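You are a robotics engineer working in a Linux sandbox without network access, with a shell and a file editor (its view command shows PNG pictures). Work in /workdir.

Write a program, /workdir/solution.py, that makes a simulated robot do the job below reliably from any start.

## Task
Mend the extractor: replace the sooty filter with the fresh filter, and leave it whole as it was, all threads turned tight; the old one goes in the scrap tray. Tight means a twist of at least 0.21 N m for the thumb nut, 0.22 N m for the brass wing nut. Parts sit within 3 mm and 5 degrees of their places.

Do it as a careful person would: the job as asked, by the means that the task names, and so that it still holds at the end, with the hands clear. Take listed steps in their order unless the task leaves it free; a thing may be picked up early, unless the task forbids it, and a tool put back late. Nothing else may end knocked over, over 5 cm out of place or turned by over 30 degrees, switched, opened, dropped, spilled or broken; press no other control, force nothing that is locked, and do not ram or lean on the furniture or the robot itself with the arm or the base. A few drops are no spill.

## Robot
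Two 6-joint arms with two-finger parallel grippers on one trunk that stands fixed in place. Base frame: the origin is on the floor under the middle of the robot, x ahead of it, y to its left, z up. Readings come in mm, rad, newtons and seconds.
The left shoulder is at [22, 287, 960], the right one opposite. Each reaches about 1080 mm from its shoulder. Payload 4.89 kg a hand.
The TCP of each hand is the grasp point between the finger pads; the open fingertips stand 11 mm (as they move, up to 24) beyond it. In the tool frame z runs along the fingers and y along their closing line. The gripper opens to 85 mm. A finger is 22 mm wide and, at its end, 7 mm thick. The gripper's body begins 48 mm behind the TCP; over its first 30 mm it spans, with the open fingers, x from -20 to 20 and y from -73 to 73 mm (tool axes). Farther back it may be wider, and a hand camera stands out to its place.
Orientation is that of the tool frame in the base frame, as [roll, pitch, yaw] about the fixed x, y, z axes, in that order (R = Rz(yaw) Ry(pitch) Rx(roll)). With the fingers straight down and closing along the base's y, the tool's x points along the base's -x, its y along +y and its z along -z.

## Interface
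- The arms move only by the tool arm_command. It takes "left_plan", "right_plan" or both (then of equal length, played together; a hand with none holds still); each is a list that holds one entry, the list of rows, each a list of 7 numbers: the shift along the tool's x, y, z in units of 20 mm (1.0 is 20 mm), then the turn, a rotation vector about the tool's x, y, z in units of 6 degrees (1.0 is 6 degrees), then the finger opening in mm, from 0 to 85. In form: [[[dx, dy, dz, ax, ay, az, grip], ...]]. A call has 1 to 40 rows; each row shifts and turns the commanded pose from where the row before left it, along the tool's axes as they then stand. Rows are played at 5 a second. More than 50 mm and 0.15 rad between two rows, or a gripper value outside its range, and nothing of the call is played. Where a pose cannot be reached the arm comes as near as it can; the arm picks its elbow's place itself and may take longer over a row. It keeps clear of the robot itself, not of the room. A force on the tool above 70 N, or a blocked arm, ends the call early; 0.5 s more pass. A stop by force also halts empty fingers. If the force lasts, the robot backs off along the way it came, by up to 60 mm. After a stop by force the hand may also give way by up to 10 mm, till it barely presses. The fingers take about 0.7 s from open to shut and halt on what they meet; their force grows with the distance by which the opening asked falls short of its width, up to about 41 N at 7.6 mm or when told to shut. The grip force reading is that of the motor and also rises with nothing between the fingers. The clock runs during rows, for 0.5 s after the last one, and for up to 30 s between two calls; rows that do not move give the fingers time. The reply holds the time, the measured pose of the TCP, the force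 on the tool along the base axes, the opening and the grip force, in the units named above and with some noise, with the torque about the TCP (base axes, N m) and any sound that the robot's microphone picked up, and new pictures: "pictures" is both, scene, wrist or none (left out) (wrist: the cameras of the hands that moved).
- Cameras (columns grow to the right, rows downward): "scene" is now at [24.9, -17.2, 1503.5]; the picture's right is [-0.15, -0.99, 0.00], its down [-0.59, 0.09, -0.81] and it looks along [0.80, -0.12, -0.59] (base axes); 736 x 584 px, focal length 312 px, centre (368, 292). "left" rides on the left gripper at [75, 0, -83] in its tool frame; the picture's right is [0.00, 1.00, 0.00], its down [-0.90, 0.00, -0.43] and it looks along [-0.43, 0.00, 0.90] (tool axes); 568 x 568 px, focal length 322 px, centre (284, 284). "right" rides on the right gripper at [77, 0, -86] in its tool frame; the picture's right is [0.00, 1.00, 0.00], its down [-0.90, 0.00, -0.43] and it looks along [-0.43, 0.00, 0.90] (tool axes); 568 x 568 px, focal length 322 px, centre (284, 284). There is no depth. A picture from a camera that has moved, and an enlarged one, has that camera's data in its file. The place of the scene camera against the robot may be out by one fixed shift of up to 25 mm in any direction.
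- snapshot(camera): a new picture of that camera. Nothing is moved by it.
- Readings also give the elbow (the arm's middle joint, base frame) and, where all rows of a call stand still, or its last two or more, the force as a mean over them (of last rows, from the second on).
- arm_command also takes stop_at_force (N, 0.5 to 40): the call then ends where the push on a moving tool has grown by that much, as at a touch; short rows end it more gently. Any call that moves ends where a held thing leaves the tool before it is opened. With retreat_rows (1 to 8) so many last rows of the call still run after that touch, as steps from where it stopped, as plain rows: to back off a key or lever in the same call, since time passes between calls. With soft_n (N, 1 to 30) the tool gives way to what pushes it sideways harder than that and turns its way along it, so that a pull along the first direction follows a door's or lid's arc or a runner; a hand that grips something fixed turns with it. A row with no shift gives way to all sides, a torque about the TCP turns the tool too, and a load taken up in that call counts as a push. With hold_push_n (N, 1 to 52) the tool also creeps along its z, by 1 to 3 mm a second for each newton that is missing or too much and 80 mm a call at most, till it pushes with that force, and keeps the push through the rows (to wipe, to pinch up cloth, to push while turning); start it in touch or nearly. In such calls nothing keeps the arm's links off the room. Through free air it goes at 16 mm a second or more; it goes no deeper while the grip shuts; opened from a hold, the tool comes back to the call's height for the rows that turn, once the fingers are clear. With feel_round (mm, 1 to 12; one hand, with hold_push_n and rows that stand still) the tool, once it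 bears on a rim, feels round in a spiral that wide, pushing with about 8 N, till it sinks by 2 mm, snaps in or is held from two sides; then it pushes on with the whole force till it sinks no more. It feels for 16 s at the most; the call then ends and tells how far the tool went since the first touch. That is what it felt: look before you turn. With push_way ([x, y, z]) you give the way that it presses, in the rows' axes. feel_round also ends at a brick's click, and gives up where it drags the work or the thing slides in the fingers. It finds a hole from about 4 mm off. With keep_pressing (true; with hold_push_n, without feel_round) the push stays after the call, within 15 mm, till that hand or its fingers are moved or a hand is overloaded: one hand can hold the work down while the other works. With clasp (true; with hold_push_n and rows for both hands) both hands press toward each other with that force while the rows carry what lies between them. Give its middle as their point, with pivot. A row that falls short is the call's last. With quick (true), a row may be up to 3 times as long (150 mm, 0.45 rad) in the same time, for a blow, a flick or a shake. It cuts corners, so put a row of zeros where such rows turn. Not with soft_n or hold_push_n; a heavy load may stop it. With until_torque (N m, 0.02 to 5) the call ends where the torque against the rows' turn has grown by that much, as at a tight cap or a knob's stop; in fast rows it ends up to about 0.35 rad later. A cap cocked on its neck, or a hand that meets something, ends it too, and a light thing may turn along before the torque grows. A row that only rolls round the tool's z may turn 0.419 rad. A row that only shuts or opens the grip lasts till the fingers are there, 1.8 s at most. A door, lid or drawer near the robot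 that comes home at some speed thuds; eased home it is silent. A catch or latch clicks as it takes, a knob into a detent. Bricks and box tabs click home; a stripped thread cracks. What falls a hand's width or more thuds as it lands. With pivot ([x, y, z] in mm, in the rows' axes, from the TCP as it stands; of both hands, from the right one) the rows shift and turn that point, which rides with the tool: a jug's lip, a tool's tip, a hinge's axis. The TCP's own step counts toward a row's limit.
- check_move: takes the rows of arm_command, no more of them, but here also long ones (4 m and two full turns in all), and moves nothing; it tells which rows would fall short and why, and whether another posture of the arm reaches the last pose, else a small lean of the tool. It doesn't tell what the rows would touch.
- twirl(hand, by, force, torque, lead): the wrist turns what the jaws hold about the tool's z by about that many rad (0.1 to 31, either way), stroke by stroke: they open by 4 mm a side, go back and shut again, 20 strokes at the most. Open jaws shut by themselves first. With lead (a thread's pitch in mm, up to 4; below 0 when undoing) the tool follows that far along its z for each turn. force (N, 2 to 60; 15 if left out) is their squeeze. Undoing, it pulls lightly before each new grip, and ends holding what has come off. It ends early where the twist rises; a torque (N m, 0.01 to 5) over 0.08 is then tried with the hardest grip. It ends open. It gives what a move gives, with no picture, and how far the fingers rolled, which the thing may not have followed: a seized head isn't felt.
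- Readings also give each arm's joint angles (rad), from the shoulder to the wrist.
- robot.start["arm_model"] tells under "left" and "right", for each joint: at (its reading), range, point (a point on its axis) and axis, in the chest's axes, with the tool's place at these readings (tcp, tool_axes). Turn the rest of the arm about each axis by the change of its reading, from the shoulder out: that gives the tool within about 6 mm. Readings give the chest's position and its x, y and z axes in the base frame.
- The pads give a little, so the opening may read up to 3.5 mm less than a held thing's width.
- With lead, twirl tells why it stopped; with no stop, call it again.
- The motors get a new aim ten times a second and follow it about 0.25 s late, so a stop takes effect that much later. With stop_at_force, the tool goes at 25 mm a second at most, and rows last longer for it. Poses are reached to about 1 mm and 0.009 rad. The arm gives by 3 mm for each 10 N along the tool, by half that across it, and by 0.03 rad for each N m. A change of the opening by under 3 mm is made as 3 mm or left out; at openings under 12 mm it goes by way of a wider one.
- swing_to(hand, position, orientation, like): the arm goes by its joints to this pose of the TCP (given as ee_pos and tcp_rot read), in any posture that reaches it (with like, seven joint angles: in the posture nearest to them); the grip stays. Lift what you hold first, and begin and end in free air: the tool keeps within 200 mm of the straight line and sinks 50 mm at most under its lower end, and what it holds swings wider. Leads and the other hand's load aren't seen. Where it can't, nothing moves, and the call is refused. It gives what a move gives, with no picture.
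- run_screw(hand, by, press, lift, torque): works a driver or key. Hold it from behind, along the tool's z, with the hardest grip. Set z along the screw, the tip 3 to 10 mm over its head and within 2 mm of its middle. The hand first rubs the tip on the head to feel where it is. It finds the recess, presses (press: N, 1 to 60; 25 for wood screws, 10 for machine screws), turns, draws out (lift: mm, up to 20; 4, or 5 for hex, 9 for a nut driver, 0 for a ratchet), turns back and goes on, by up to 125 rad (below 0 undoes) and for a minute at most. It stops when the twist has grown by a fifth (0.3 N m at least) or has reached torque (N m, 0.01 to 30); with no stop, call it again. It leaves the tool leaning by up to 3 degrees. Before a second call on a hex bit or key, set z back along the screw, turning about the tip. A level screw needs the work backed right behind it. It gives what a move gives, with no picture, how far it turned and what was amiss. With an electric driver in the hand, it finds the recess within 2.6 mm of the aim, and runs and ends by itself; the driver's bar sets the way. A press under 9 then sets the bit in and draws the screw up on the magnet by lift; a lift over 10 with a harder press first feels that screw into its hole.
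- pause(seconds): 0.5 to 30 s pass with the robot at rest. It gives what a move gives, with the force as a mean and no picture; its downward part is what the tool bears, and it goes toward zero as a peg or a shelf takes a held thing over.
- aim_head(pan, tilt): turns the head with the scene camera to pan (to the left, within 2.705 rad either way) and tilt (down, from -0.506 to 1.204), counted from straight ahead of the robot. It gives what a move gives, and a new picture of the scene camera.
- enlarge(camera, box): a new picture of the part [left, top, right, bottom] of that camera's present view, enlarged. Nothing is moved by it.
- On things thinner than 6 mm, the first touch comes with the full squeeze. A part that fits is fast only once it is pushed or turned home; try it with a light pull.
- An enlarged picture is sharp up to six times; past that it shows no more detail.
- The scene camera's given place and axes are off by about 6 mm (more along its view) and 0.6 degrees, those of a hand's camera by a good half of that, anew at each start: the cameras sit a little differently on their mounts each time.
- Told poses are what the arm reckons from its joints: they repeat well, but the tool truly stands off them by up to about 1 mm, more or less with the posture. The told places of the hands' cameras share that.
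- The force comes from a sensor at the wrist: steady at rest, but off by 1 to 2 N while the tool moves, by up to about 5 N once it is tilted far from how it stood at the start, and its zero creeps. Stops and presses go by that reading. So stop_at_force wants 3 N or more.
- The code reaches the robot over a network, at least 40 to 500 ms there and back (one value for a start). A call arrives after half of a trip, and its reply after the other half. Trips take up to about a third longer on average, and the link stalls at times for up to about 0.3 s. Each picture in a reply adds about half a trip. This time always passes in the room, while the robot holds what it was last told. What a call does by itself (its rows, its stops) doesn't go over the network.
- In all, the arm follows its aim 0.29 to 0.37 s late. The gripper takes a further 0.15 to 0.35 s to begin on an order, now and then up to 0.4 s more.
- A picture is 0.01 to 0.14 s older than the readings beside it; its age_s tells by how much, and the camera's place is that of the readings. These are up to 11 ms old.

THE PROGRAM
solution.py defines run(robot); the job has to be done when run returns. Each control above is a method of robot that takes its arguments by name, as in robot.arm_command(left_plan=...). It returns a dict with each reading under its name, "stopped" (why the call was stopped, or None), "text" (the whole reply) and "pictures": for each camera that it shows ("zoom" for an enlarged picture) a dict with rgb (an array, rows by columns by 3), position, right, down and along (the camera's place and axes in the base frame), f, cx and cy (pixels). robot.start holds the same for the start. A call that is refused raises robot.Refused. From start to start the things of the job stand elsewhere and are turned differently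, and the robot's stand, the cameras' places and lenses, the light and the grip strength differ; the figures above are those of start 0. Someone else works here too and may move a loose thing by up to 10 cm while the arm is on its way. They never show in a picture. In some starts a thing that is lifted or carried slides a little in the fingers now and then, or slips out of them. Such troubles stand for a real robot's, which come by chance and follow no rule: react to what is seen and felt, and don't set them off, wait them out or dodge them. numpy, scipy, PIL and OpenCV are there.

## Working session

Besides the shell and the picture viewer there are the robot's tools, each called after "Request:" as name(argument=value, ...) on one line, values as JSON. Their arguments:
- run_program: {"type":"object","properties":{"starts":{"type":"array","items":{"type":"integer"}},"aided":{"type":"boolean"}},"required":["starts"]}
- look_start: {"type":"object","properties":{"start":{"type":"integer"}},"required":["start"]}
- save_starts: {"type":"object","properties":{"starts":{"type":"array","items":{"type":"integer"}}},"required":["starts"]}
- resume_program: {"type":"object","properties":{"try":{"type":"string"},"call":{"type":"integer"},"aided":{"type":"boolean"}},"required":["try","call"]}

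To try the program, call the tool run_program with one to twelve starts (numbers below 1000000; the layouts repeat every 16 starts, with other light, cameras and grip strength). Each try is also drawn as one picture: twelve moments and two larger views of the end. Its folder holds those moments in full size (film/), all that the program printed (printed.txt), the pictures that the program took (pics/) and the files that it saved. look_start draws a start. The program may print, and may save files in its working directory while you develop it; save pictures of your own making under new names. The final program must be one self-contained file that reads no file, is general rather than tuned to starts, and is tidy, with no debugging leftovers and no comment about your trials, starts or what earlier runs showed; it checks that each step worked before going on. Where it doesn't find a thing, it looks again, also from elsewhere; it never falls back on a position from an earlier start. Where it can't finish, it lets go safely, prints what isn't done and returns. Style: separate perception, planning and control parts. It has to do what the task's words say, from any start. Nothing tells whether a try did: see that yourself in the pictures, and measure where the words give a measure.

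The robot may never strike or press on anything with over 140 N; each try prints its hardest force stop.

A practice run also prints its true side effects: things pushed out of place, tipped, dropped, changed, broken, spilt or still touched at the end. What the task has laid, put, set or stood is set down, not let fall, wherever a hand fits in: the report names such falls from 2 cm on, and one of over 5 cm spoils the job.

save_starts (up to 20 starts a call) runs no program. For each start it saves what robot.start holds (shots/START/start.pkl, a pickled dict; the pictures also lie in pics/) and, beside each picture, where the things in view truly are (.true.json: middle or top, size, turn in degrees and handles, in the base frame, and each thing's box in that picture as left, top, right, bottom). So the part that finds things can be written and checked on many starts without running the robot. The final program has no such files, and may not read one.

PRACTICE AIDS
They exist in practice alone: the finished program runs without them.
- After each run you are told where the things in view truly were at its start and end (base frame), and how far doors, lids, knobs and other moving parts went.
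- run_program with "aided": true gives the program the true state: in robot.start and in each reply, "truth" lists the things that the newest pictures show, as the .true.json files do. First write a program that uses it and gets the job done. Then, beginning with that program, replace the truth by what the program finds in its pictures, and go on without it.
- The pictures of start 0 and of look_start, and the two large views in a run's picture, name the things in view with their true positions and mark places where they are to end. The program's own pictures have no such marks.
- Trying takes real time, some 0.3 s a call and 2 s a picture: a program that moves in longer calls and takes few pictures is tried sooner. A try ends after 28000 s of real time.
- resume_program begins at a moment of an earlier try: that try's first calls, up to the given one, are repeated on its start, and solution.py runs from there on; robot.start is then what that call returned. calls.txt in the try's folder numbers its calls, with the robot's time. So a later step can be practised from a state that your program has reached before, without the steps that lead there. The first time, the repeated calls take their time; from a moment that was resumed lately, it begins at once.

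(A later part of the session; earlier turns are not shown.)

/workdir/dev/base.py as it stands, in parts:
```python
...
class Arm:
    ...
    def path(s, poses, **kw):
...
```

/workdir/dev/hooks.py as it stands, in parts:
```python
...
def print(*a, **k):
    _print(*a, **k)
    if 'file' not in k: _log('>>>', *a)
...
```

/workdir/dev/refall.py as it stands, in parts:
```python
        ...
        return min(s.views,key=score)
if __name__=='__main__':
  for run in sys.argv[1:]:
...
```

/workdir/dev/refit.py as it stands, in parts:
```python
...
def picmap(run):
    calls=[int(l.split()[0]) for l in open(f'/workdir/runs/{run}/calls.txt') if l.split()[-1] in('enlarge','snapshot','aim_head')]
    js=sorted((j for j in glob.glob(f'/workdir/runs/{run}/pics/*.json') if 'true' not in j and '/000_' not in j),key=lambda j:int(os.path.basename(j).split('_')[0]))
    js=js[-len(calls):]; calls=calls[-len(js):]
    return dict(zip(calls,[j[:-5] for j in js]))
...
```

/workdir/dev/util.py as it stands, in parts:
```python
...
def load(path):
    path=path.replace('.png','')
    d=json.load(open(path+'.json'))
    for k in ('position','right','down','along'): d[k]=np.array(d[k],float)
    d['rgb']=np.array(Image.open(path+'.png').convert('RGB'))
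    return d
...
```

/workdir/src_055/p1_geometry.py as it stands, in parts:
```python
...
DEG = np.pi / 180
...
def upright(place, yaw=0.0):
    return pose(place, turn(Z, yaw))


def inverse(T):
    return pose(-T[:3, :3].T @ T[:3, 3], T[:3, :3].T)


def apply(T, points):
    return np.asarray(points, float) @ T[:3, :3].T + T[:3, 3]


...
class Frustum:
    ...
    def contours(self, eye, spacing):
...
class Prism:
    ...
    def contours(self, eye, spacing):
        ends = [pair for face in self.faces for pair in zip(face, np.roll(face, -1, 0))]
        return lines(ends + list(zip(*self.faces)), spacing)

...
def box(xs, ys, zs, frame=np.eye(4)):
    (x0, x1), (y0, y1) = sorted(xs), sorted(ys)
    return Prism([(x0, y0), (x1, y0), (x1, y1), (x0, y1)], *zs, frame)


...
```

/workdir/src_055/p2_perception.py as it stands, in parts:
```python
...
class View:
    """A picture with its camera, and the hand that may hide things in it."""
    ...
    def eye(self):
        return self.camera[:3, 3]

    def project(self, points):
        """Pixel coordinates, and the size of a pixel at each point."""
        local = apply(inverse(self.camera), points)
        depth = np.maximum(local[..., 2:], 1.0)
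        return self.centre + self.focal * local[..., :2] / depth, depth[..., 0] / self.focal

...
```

View /tmp/m518b.png

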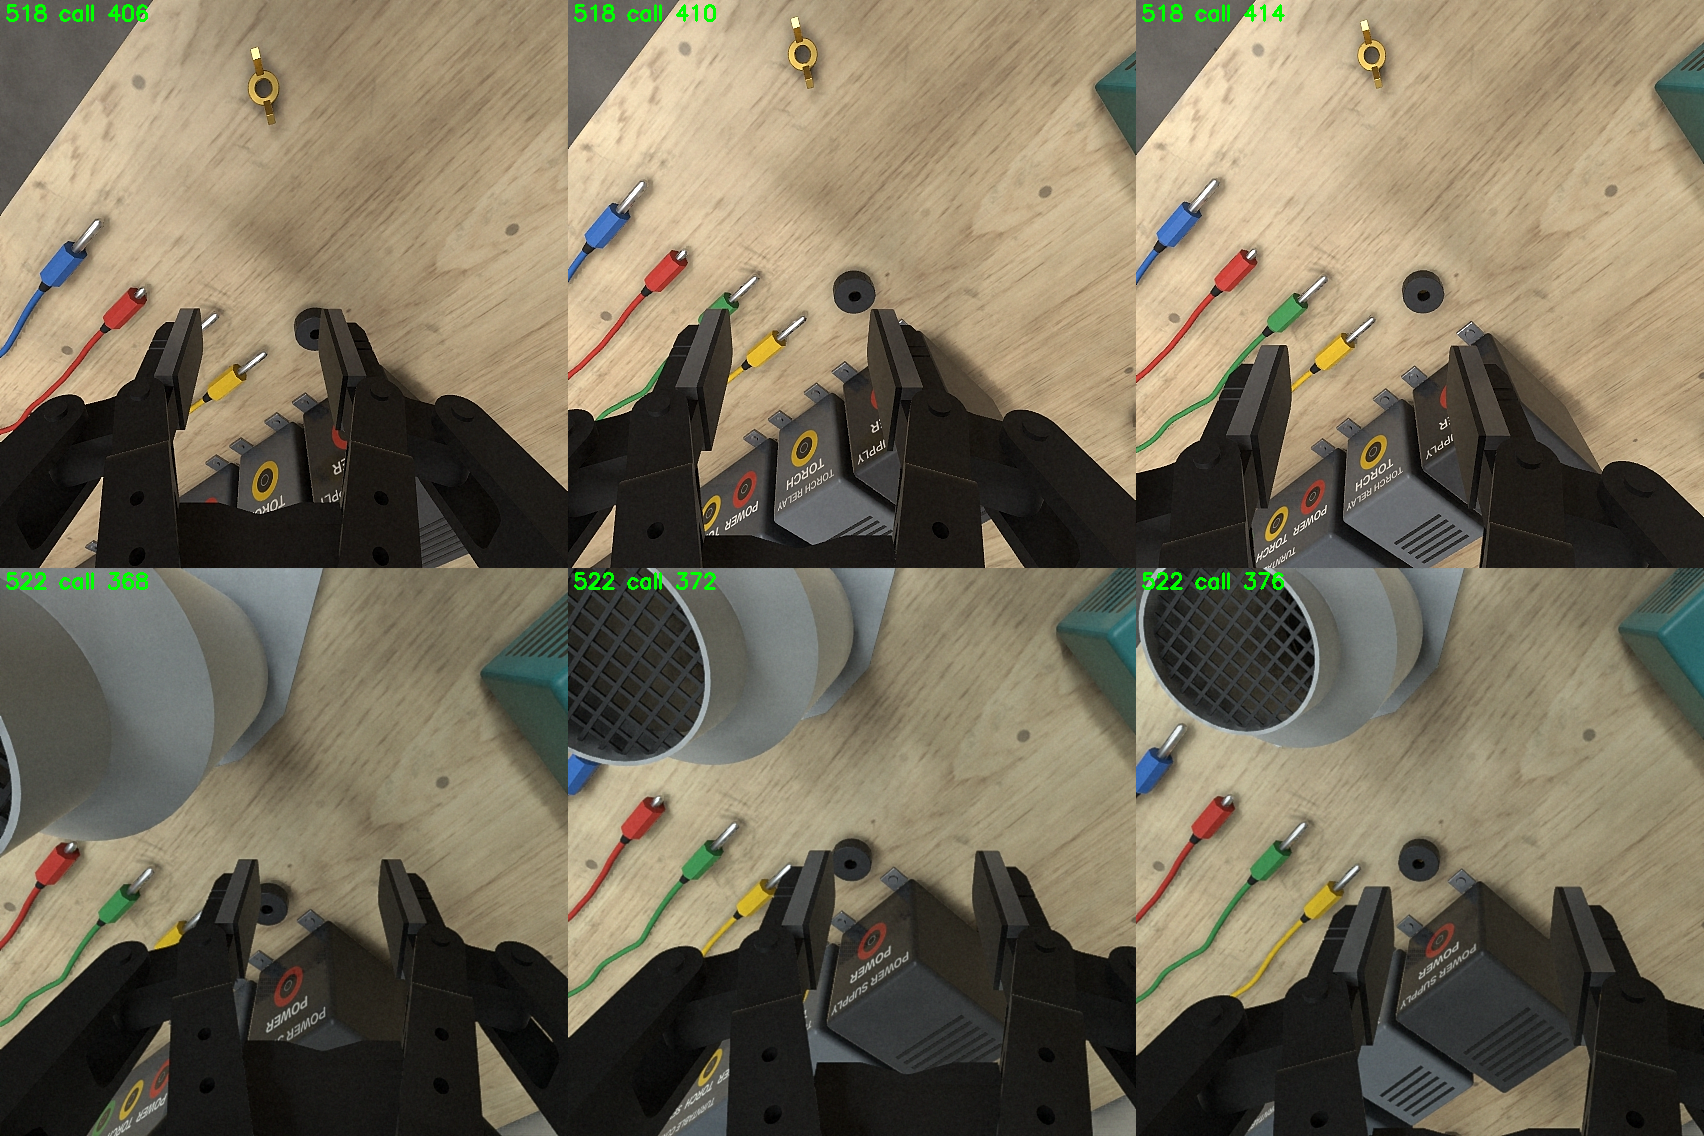

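View /tmp/ortho.png

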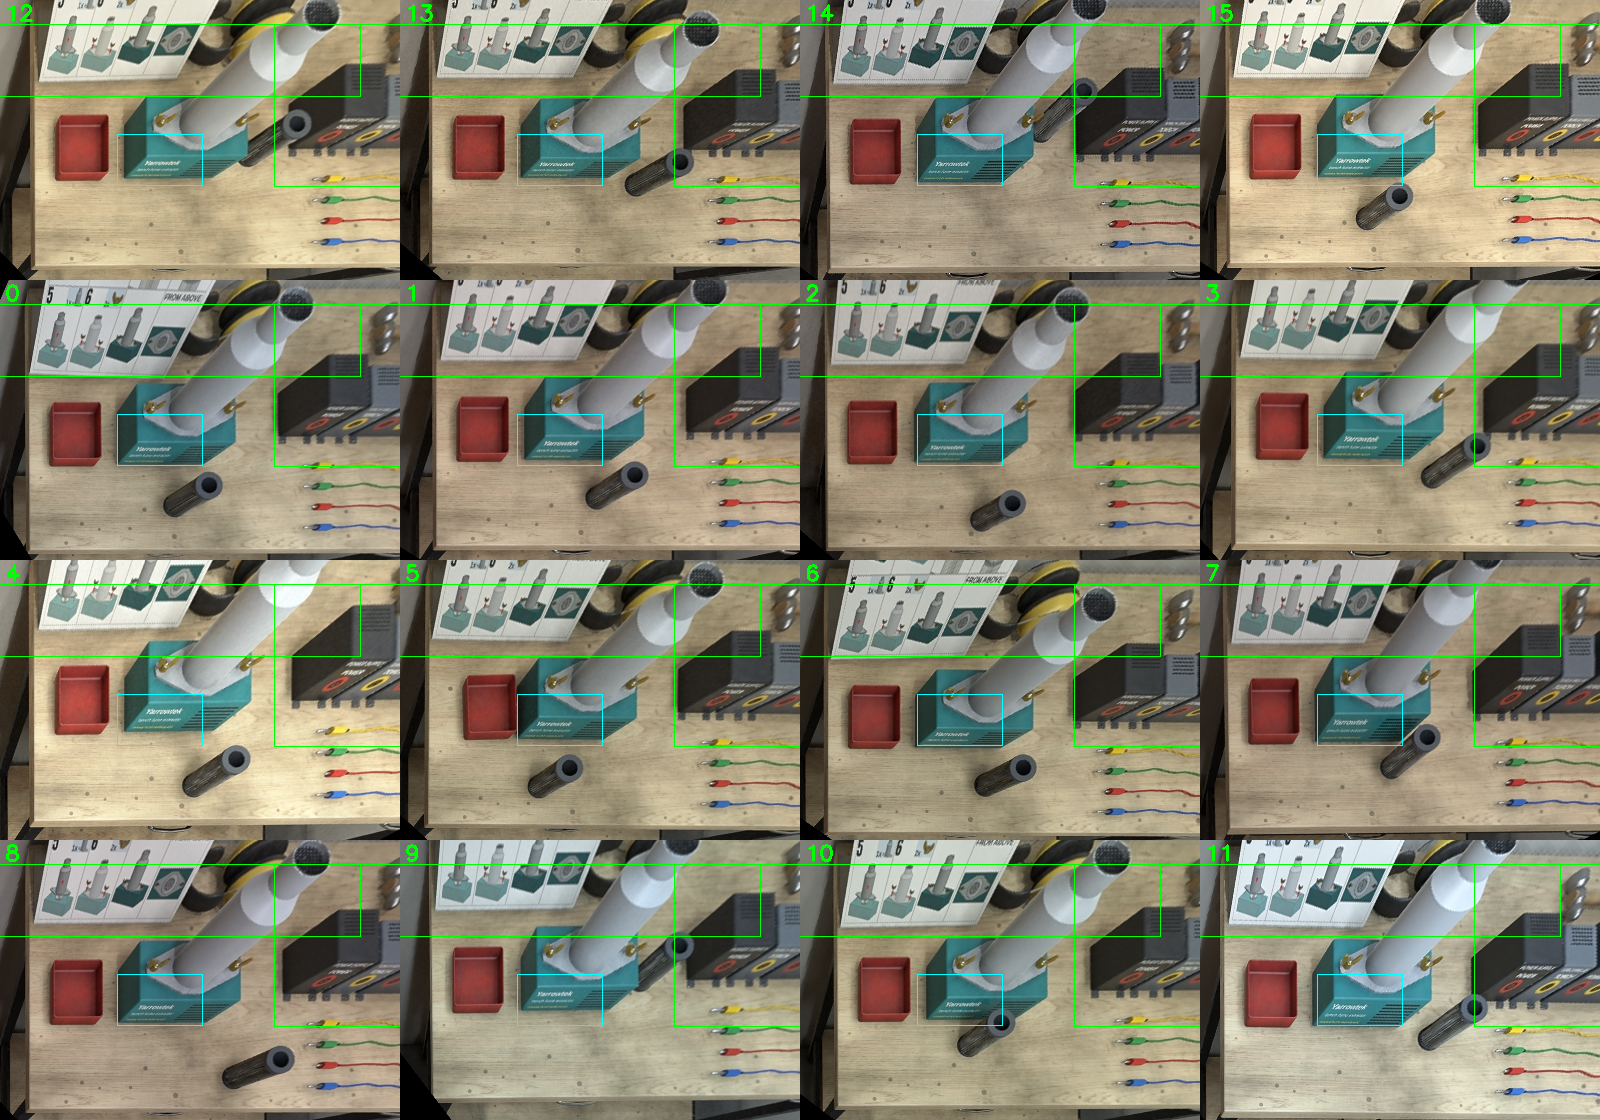

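```bash
cd /workdir; cat > dev/furn.py <<'E'
import sys; sys.path.insert(0,'/workdir/dev')
from refit import *
C={0:(698,-38),5:(698,-38),6:(698,-38),8:(698,-38),12:(698,-38),1:(698,33),15:(698,33),2:(627,33),9:(627,33),3:(769,33),4:(769,33),11:(769,33),7:(769,104),10:(663,-2),13:(627,-38),14:(733,68)}
def V(run,c):
    b=picmap(run)[c]; d=json.load(open(b+'.json')); return View(dict(d,rgb=cv2.imread(b+'.png'))), upright((*C[int(run.split('start')[1])%16],900),-45*DEG)
def back(v,fr,px,z=0):
    ray=v.camera[:3,:3]@np.r_[(np.array(px)-v.centre)/v.focal,1]; return apply(inverse(fr),v.eye+ray*(900+z-v.eye[2])/ray[2])
def wire(im,v,fr,solid,col=(0,255,0),k=1):
    for pts,_ in solid.contours(apply(inverse(fr),v.eye),3):
        W=apply(fr,pts); ok=apply(inverse(v.camera),W)[:,2]>20
        for u,w in v.project(W[ok])[0]*k:
            if 0<u<im.shape[1] and 0<w<im.shape[0]: cv2.circle(im,(int(u),int(w)),1,col,-1)
E
python - <<'E'
import sys; sys.path.insert(0,'dev')
from furn import *
v,fr=V('055_start522',376); print(v.extent,back(v,fr,(283,292),9),back(v,fr,(343,313)),back(v,fr,(322,305)),back(v,fr,(268,350)))
for z in (60,70,80,90,100): print(z,back(v,fr,(368,522),z),back(v,fr,(260,455),z),back(v,fr,(435,470),z))
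v,fr=V('055_start518',414); print(v.extent,back(v,fr,(287,292),9),back(v,fr,(350,334)),back(v,fr,(332,322)))
# list the whole-view hand pictures that look at the side and the back of the bench
import collections
for name,target in (('supply',(340,50,40)),('muffs',(120,230,30)),('leaflet',(-130,200,50))):
    found=[]
    for run in sorted(os.path.basename(r) for r in glob.glob('runs/05[35]_start*')):
        fr=upright((*C[int(run.split('start')[1])%16],900),-45*DEG)
        for c,b in picmap(run).items():
            d=json.load(open(b+'.json'))
            if d['f']>450 or d['position'][0]<100: continue
            v=View(dict(d,rgb=np.zeros((568,568,3)))); px,g=v.project(apply(fr,target))
            if 100<px[0]<468 and 60<px[1]<330: found.append((round(float(g),2),run[4:],c,apply(inverse(fr),v.eye).round().tolist()))
    print(name,sorted(found)[:10])
E
```

```text
[568 568] [306.65 -41.48   9.  ] [291.87   5.99   0.  ] [298.19 -10.29   0.  ] [357.83 -11.7    0.  ]
60 [387.89 130.54  60.  ] [393.8   22.13  60.  ] [313.81 123.76  60.  ]
70 [379.11 120.08  70.  ] [384.78  15.95  70.  ] [307.96 113.57  70.  ]
80 [370.33 109.61  80.  ] [375.76   9.77  80.  ] [302.1  103.37  80.  ]
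90 [361.54  99.14  90.  ] [366.75   3.59  90.  ] [296.25  93.17  90.  ]
100 [352.76  88.67 100.  ] [357.73  -2.6  100.  ] [290.39  82.97 100.  ]
[568 568] [306.97 -61.15   9.  ] [299.04   6.33   0.  ] [302.09 -12.41   0.  ]
supply [(1.43, 'start517', 493, [-75.0, -74.0, 327.0]), (1.47, 'start512', 498, [-80.0, -76.0, 327.0]), (1.48, 'start501', 489, [-75.0, -74.0, 328.0]), (1.48, 'start515', 287, [-99.0, -59.0, 281.0]), (1.48, 'start519', 291, [-98.0, -60.0, 280.0]), (1.5, 'start506', 481, [-80.0, -74.0, 330.0]), (1.51, 'start500', 294, [-98.0, -59.0, 280.0]), (1.54, 'start508', 491, [-53.0, -89.0, 452.0]), (1.56, 'start519', 6, [-156.0, -142.0, 416.0]), (1.57, 'start503', 6, [-148.0, -142.0, 424.0])]
muffs [(1.09, 'start500', 564, [-108.0, -32.0, 310.0]), (1.12, 'start500', 291, [-119.0, -70.0, 322.0]), (1.16, 'start505', 29, [110.0, -73.0, 261.0]), (1.19, 'start507', 290, [-99.0, -60.0, 281.0]), (1.22, 'start516', 291, [-99.0, -56.0, 282.0]), (1.22, 'start516', 548, [-110.0, -28.0, 310.0]), (1.22, 'start523', 294, [-101.0, -57.0, 280.0]), (1.23, 'start507', 552, [-109.0, -32.0, 311.0]), (1.23, 'start510', 538, [-109.0, -28.0, 323.0]), (1.23, 'start515', 544, [-109.0, -31.0, 311.0])]
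leaflet [(0.97, 'start505', 33, [-183.0, -26.0, 261.0]), (0.97, 'start522', 218, [-27.0, -104.0, 294.0]), (0.99, 'start510', 392, [-30.0, -109.0, 216.0]), (1.0, 'start500', 439, [-28.0, -107.0, 289.0]), (1.07, 'start506', 218, [-30.0, -107.0, 299.0]), (1.14, 'start502', 501, [-22.0, -97.0, 340.0]), (1.17, 'start520', 498, [-24.0, -96.0, 340.0]), (1.2, 'start504', 505, [-27.0, -98.0, 338.0]), (1.24, 'start509', 11, [-32.0, -116.0, 458.0]), (1.24, 'start519', 12, [-68.0, -259.0, 351.0])]
```

```bash
cd /workdir; cat > /tmp/ov.py <<'E'
import sys; sys.path.insert(0,'/workdir/dev')
from furn import *
def show(solids,pics,out,k=1):
    ims=[]
    for run,c in pics:
        v,fr=V(run,c); im=cv2.resize(v.rgb,None,fx=k,fy=k)
        for s,col in zip(solids,[(0,255,0),(255,0,255),(255,255,0),(0,0,255),(255,128,0)]*2): wire(im,v,fr,s,col,k)
        cv2.putText(im,'%s %d'%(run[-3:],c),(5,20),0,0.7,(0,255,0),2); ims.append(cv2.resize(im,(int(568*k),int(568*k))))
    cv2.imwrite(out,np.vstack([np.hstack(ims[i:i+3]) for i in range(0,len(ims),3)]))
PICS=[('055_start517',493),('055_start519',6),('053_start500',564),('053_start505',29),('053_start507',290),('053_start505',33),('055_start522',218),('055_start519',12),('053_start509',11)]
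if __name__=='__main__':
    show([box((296,367),(4,96),(0,90)),box((-500,500),(160,340),(0,250))],PICS,'/tmp/ov.png')
E
python /tmp/ov.py
```

```text
(no output)
```

View /tmp/ov.png

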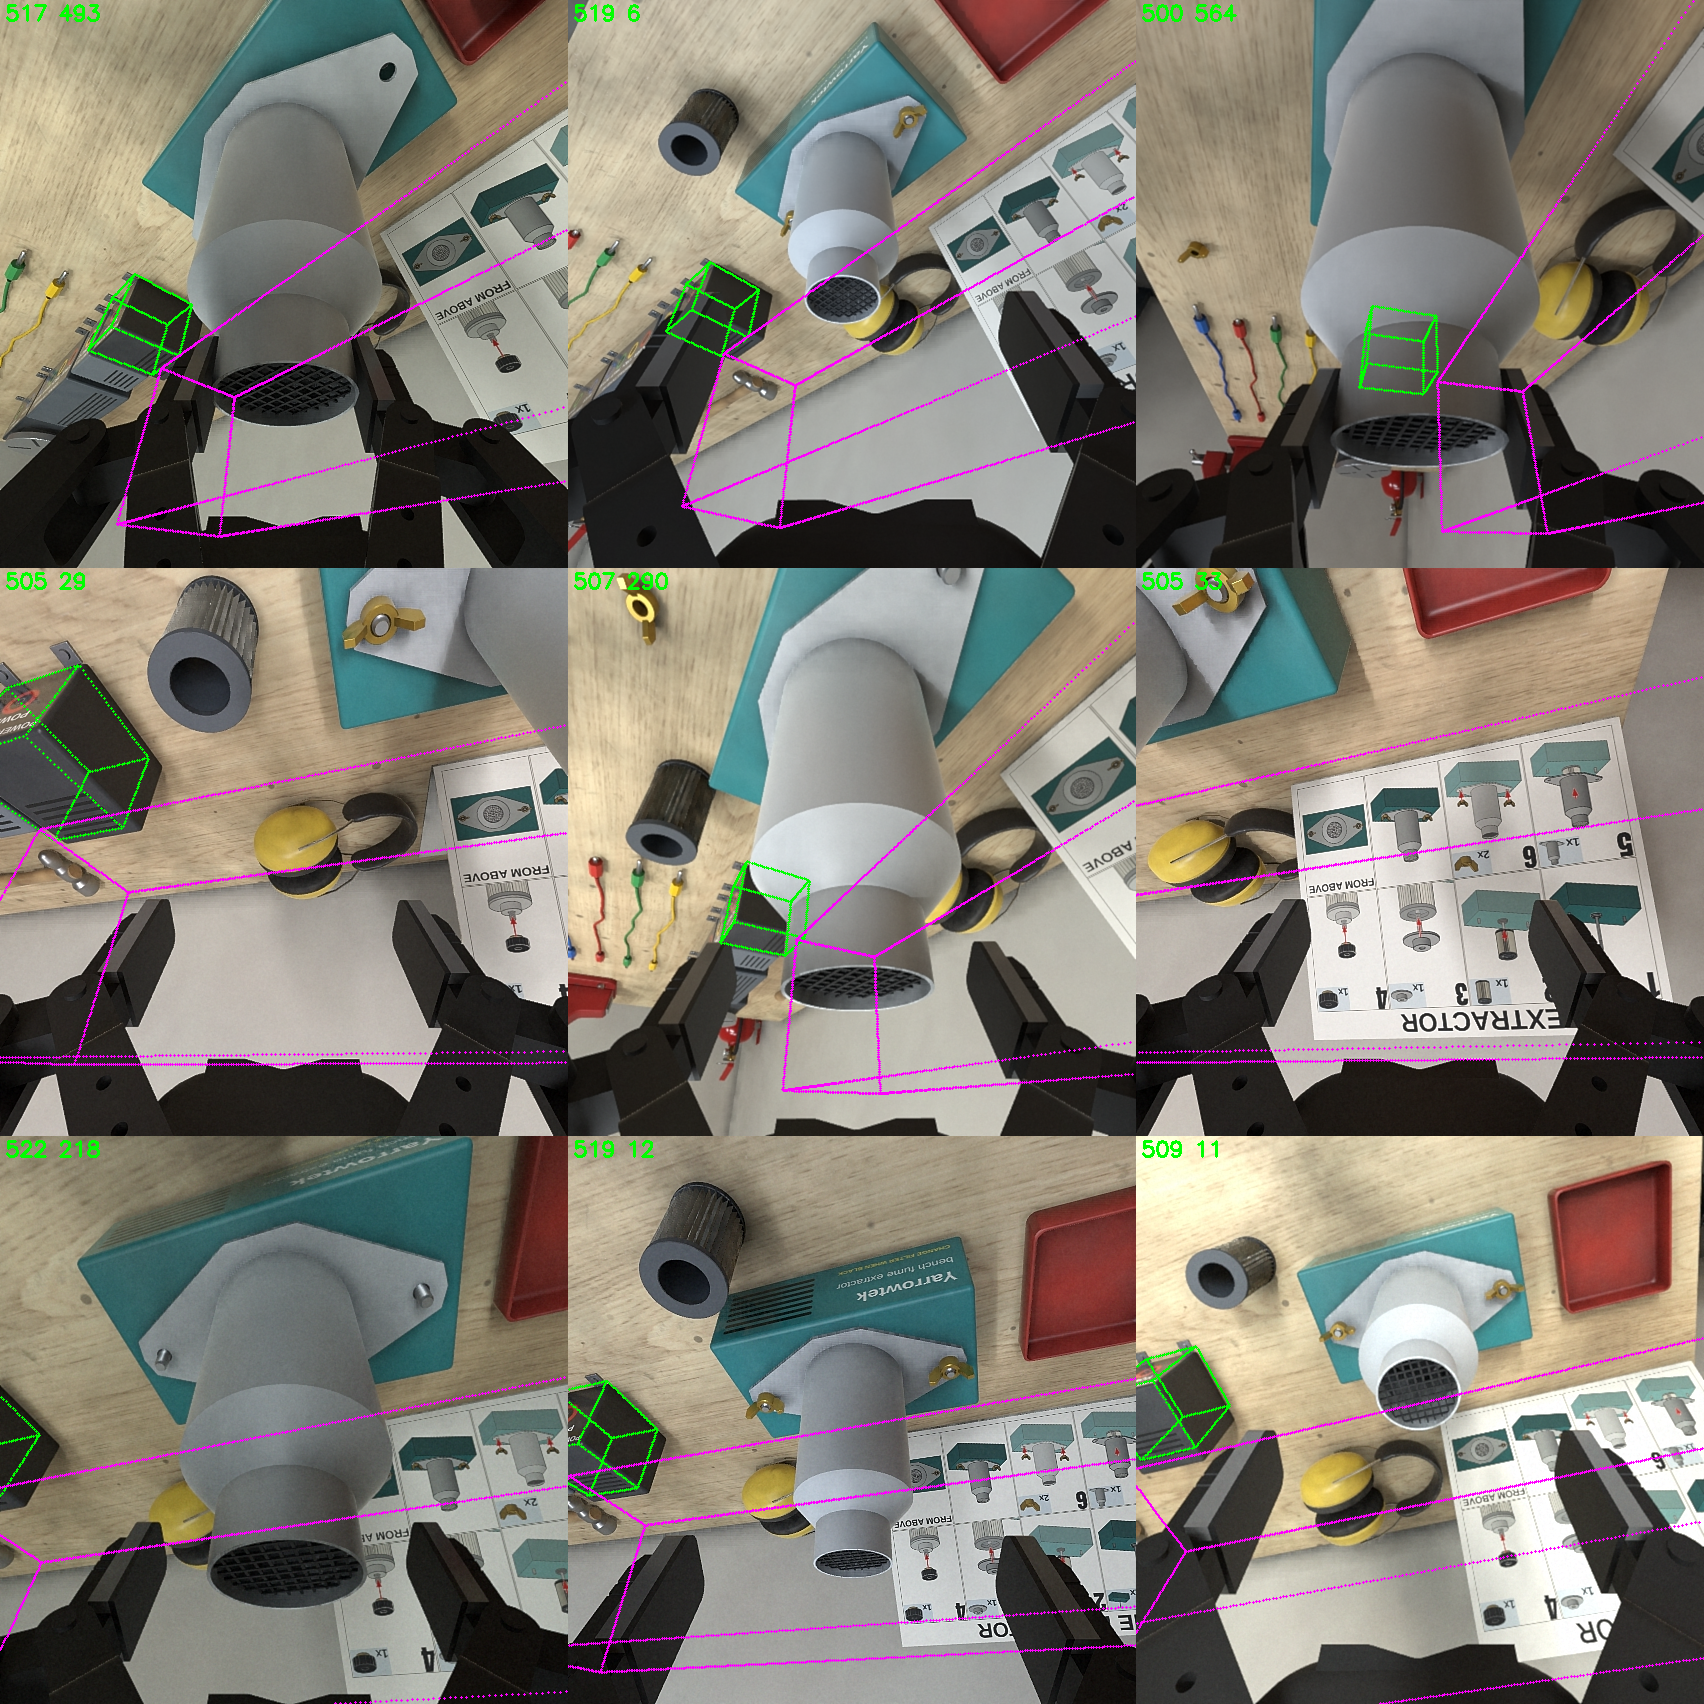

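```bash
cd /workdir; python - <<'E'
import sys; sys.path.insert(0,'dev')
from furn import *
v,fr=V('053_start505',33); print('leaflet',back(v,fr,(1291-1136,786-568)),back(v,fr,(1619-1136,717-568)))
v,fr=V('053_start505',29); print('leaflet',back(v,fr,(432,766-568)),'band',[back(v,fr,(370,793-568),z) for z in (0,30,60)],'cup',[back(v,fr,(295,806-568),z) for z in (0,40,70)],'supply back',back(v,fr,(160,768-568)))
v,fr=V('053_start500',564); print('leaflet',back(v,fr,(1613-1136,153)),'band',[back(v,fr,(1590-1136,208),z) for z in (0,30,60)],'cup',[back(v,fr,(1545-1136,275),z) for z in (0,40,70)])
v,fr=V('053_start507',290); print('leaflet',back(v,fr,(1002-568,775-568)))
v,fr=V('055_start519',6); print('leaflet',back(v,fr,(929-568,226)))
v,fr=V('055_start517',493); print('leaflet',back(v,fr,(378,238)))
E
grep -n "zones()\|KEEP_OUT" src/*.py dev/*.py | grep -v final_
```

```text
leaflet [ 18.64 179.25   0.  ] [-310.99  181.19    0.  ]
leaflet [ 20.79 178.69   0.  ] band [array([ 83.85, 201.72,   0.  ]), array([ 86.83, 170.23,  30.  ]), array([ 89.8 , 138.73,  60.  ])] cup [array([170.14, 201.02,   0.  ]), array([160.9 , 159.13,  40.  ]), array([153.97, 127.72,  70.  ])] supply back [292.12 110.11   0.  ]
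leaflet [ 19.5  178.93   0.  ] band [array([ 76.21, 195.52,   0.  ]), array([ 58.38, 173.54,  30.  ]), array([ 40.55, 151.56,  60.  ])] cup [array([178.34, 203.16,   0.  ]), array([141.4 , 172.87,  40.  ]), array([113.7 , 150.15,  70.  ])]
leaflet [ 27.05 186.11   0.  ]
leaflet [ 15.42 185.59   0.  ]
leaflet [ 25.68 188.19   0.  ]
src/p1_geometry.py:293:KEEP_OUT = [Shape([box(*extent)]) for extent in (
src/p1_geometry.py:413:        return [Body(shape, self.housing.pose) for shape in KEEP_OUT]
src/p1_geometry.py:416:        return [*self.things(but), *self.zones(), Body(BENCH_TOP, self.housing.pose)]
src/p3_planning.py:281:                      for bodies in ([*world.things(but=part), *world.zones()], [*world.poor_places, *reserved]))
dev/mc.py:29:            if ab[:,1].min()>-255 and ab[:,0].min()>-310 and ab[:,0].max()<370 and ab[:,1].max()<100 and all(o.distance(pts).min()>8 for o in [*w.things(but=body),*w.zones()]):
dev/mc2.py:22:            if on_bench(w,pts) and all(o.distance(pts+Z).min()>0.2 and Body(sh,T).distance(apply(o.pose,o.shape.skin)-Z).min()>0.2 for o in [*w.things(but=part),*w.zones()]): return T
dev/mcg.py:19:        if ab[:,1].min()>-258 and ab[:,0].min()>-310 and ab[:,0].max()<370 and ab[:,1].max()<100 and all(o.distance(pts).min()>margin for o in [*w.things(but=part),*w.zones()]):
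dev/mcg.py:27:    near=sorted((o.distance(pts).min(),getattr(o,'name','housing' if o is w.housing else 'tray' if o is w.tray else 'zone')) for o in [*w.things(but=part),*w.zones()])[:2]
dev/misplace.py:11:        if ab[:, 1].min() > -258 and ab[:, 0].min() > -330 and ab[:, 0].max() < 370 and ab[:, 1].max() < 100 and all(o.distance(pts).min() > 30 for o in [*w.things(but=body), *w.zones()]):
```

```bash
cd /workdir; ls; cat build.sh; sed -n 275,470p src/p1_geometry*
```

```text
__pycache__
build.sh
dev
pics
runs
shots
solution.py
src
src_044
src_045b
src_046
src_048
src_050
src_053
src_055
start0
#!/bin/bash
cd /workdir
if [ "$1" = final ]; then cat src/p*.py > solution.py; else cat src/p*.py dev/hooks.py $@ > solution.py; fi
python -m py_compile solution.py && wc -l solution.py
    return Prism(profile, -2, 2, pose(axes=turn(Z, yaw) @ turn(X, np.pi / 2)))


CASE = Shape([box((-106.7, 106.7), (-64.2, 64.2), (0.8, DECK - 0.8))], 'teal')
HOUSING = Shape(CASE.solids + threaded_pin(0, ROD_TOP) + threaded_pin(-STUD_OFFSET, STUD_TOP)
                + threaded_pin(STUD_OFFSET, STUD_TOP), 'teal')
FLANGE_OUTLINE = point_symmetric([(97.7, -8), (97.7, 8), (85.5, 18), (20, 53), (-20, 53), (-85.5, 18)])
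COWL = Shape([Frustum(FLANGE, 124.3, 43), Frustum(124.3, 144, 43, 25.5), Frustum(144, 172, 25.5),
              Prism(FLANGE_OUTLINE, 0, FLANGE)], 'grey')
FILTER = Shape([Frustum(5, 80, 28, bore=17), Frustum(0, 5, 29, bore=17), Frustum(80, 85, 29, bore=17)], 'dark', True)
LID = Shape([Frustum(0, 4, 29, bore=5), Frustum(4, LID_HEIGHT, 14, bore=5)], 'grey', True)
THUMB_NUT = Shape([Frustum(5, 18, 14.7, bore=4.4), Frustum(0, 5, 9, bore=4.4)], 'dark', True)
WING_NUT = Shape([Frustum(0, 10.5, 8.3, bore=4.4), wing(0), wing(np.pi)], 'brass')
TRAY = Shape([Basin(point_symmetric([(57, -62), (57, 62), (52, 67), (-52, 67)]), 2, 29.5)], 'red')
CLOSED_EXTRACTOR = Shape(CASE.solids + [Frustum(DECK + solid.low, DECK + solid.high, *solid.radii)
                                        for solid in COWL.solids[:3]], 'teal')
# The bench top, and the zones behind and beside the extractor that the arms keep out of.
BENCH_TOP = Shape([box((-900, 900), (-500, 340), (-60, 0))])
KEEP_OUT = [Shape([box(*extent)]) for extent in (
    ((-900, 900), (340, 400), (-60, 900)), ((-500, 500), (160, 340), (0, 250)), ((285, 900), (-65, 340), (0, 110)))]


@dataclass(frozen=True)
class Tumble:
    """How a kind of part lies when it has tipped over, and how it is stood up again. Angles in degrees."""
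    rests: tuple  # pairs of tilt and roll
    width: float  # between the fingers
    waist: float  # where it is gripped, from its underside
    tilts: tuple  # at which it may be let go, best first


@dataclass(frozen=True)
class Kind:
    """How a kind of part is held, and how it sits on the extractor."""
    shape: Shape
    tumble: Tumble
    width: float       # between the fingers
    opening: int       # of the fingers before the grip
    floor: float       # height of the fingertips over the part's underside
    rise: float        # lift that frees it from what it sits over
    rim: float         # height over its seat at which it catches when off centre
    lead: float = 0.0  # height over its seat at which a nut rests before it is turned
    tight: float = 0.0  # least twist that a nut must be given
    firm: float = 0.0  # twist that is aimed at


COWL_TUMBLE = Tumble(((96, 60), (96, 90), (96, 120)), 51, 158, (0,))
FILTER_TUMBLE = Tumble(((90, 0),), 58, 55, (0, 10))
LID_TUMBLE = Tumble(((180, 0),), 58, 2, (45, 55, 63, 70))
THUMB_TUMBLE = Tumble(((90, 0), (180, 0)), 29.5, 12, (0, 12, 22, 30, 90))
WING_TUMBLE = Tumble(((90, 72), (90, 90), (90, 108), (123, 90)), 36, 15, (0, 12, 22, 30, 90))
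COWL_KIND = Kind(COWL, COWL_TUMBLE, 51, 85, 145, 119, STUD_TOP - DECK)
FILTER_KIND = Kind(FILTER, FILTER_TUMBLE, 58, 85, 60, ROD_TOP - DECK, 8)
LID_KIND = Kind(LID, LID_TUMBLE, 28, 54, 6.5, 30, 30)
THUMB_KIND = Kind(THUMB_NUT, THUMB_TUMBLE, 29.5, 46, 4.3, 14, 14, 7.5, 0.21, 0.36)
WING_KIND = Kind(WING_NUT, WING_TUMBLE, 16.5, 46, 3, 14, 14, 7.5, 0.22, 0.39)


@dataclass(eq=False)
class Part(Body):
    name: str
    kind: Kind
    seat: np.ndarray      # in the housing's frame
    state: str            # 'seated', 'screwed', 'held', 'loose', 'fallen' or 'lost'
    raised: float = 0.0   # how far a nut stands over its seat
    twist: float = 0.0    # the greatest that a nut has been given

    @property
    def width(self):
        return self.kind.tumble.width if self.is_tipped else self.kind.width

    @property
    def opening(self):
        return min(round(self.width) + (40 if self.may_roll else 24), 85) if self.is_tipped else self.kind.opening


class World:
    """What the robot knows of the bench and the things on it."""

    def __init__(self, housing_pose):
        def part(name, kind, x, z, state='seated'):
            return Part(kind.shape, housing_pose @ pose((x, 0, z)), name, kind, pose((x, 0, z)), state)

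        self.housing = Body(HOUSING, housing_pose)
        self.tray = None
        self.bench = None
        self.poor_places = []  # bodies where a part found no footing, or could not be taken up well
        self.wing_nuts = [part(f'{side} wing nut', WING_KIND, x, DECK + FLANGE, 'screwed')
                          for side, x in (('right', STUD_OFFSET), ('left', -STUD_OFFSET))]
        self.cowl = part('cowl', COWL_KIND, 0, DECK)
        self.thumb_nut = part('thumb nut', THUMB_KIND, 0, DECK + FILTER_HEIGHT + LID_HEIGHT, 'screwed')
        self.lid = part('lid', LID_KIND, 0, DECK + FILTER_HEIGHT)
        self.old_filter = part('sooty filter', FILTER_KIND, 0, DECK)
        self.new_filter = part('fresh filter', FILTER_KIND, 0, DECK, 'lost')
        self.parts = [*self.wing_nuts, self.cowl, self.thumb_nut, self.lid, self.old_filter, self.new_filter]

    def place_housing(self, new_pose):
        """Note where the housing is, with all that is on it."""
        change = new_pose @ inverse(self.housing.pose)
        for body in (self.housing, *self.mounted_parts):
            body.pose = change @ body.pose

    def move_housing(self, new_pose):
        """Note that the housing has slid on the bench."""
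        self.place_housing(shifted(new_pose, (self.bench_height - new_pose[2, 3]) * Z))

    @property
    def mounted_parts(self):
        return [part for part in self.parts if part.state in ('seated', 'screwed')]

    @property
    def bench_height(self):
        return self.housing.pose[2, 3]

    def is_in_tray(self, part):
        return np.all(np.abs(apply(inverse(self.tray.pose), part.middle)[:2]) < TRAY.skin.max(0)[:2] - 8)

    def is_over_seat(self, part, part_pose):
        return np.hypot(*(part_pose - self.seat_of(part))[:2, 3]) < 15

    def seat_of(self, part):
        return self.housing.pose @ part.seat

    def lose(self, part, why):
        """Note that a part has to be sought again, unless it is on the extractor. Returns the trouble to raise."""
        part.state = part.state if part in self.mounted_parts else 'lost'
        return Trouble(why)

    def without(self, part):
        world = copy(self)
        world.parts = [other for other in self.parts if other is not part]
        return world

    def things(self, but=None):
        standing = [part for part in self.parts if part.state not in ('held', 'lost')]
        return [body for body in (self.housing, self.tray, *standing) if body not in (None, but)]

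    def zones(self):
        return [Body(shape, self.housing.pose) for shape in KEEP_OUT]

    def obstacles(self, but=None):
        return [*self.things(but), *self.zones(), Body(BENCH_TOP, self.housing.pose)]


def fingertip(opening):
    """How far the fingertips stand beyond the TCP."""
    return np.sqrt(57.4 ** 2 - (opening / 2 - 5.5) ** 2) - 32.9


def pads(opening):
    tip = fingertip(opening)
    return [box((-11, 11), (s * opening / 2, s * (opening / 2 + 7.5)), (tip - 37.5, tip)) for s in (-1, 1)]


def link(start, end, half_width):
    """A finger link between two (y, z) joints."""
    way = np.subtract(end, start)
    frame = pose((0, *start), turn(X, np.arctan2(-way[0], way[1])))
    return box((-half_width, half_width), (-6.5, 6.5), (-6, np.linalg.norm(way) + 6), frame)


@lru_cache(maxsize=None)
def hand_shape(opening):
    """The gripper with its camera, in the tool frame."""
    tip = fingertip(opening)
    y, z = opening / 2 + 7.7, tip - 44.6
    swing = np.arctan2(37, 43.9) - np.arctan2(y - 13.2, z + 77.5)
    knuckle_y = 30.6 + 31.5 * np.cos(swing) + 4.1 * np.sin(swing)
    knuckle_z = -80 + 31.5 * np.sin(swing) - 4.1 * np.cos(swing)
    solids = pads(opening)
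    for s in (-1, 1):
        solids += [box((-11, 11), (s * y, s * (y + 6.5)), (tip - 45, tip - 8)),
                   link((s * 13.2, -77.5), (s * y, z), 19.5),
                   link((s * knuckle_y, knuckle_z), (s * (y + 18), z - 5), 13.5)]
    camera = pose((78, 0, -90), turn(Y, -25.6 * DEG))
    return Shape(solids + [Frustum(-200, -90, 38.5), box((-30, 30), (-30, 30), (-90, -60)),
                           box((-53, -31), (-16, 16), (-113, -75)), box((-15, 15), (-15, 15), (-15, 15), camera)])


RESTING_HAND = Shape([Frustum(-300, 25, 95)])
PAD_FACE = [(10.8, -27.5), (10.8, 4.3), (9.9, 7.2), (5.8, 9.3), (-5.8, 9.3), (-9.9, 7.2), (-10.8, 4.3), (-10.8, -27.5)]
OPEN_PADS = Shape([Prism(PAD_FACE, *sorted((s * inner, s * outer)), pose(axes=turn(X, np.pi / 2)))
                   for s in (-1, 1) for inner, outer in ((42.4, 43.8), (43.8, 49.0))])
```

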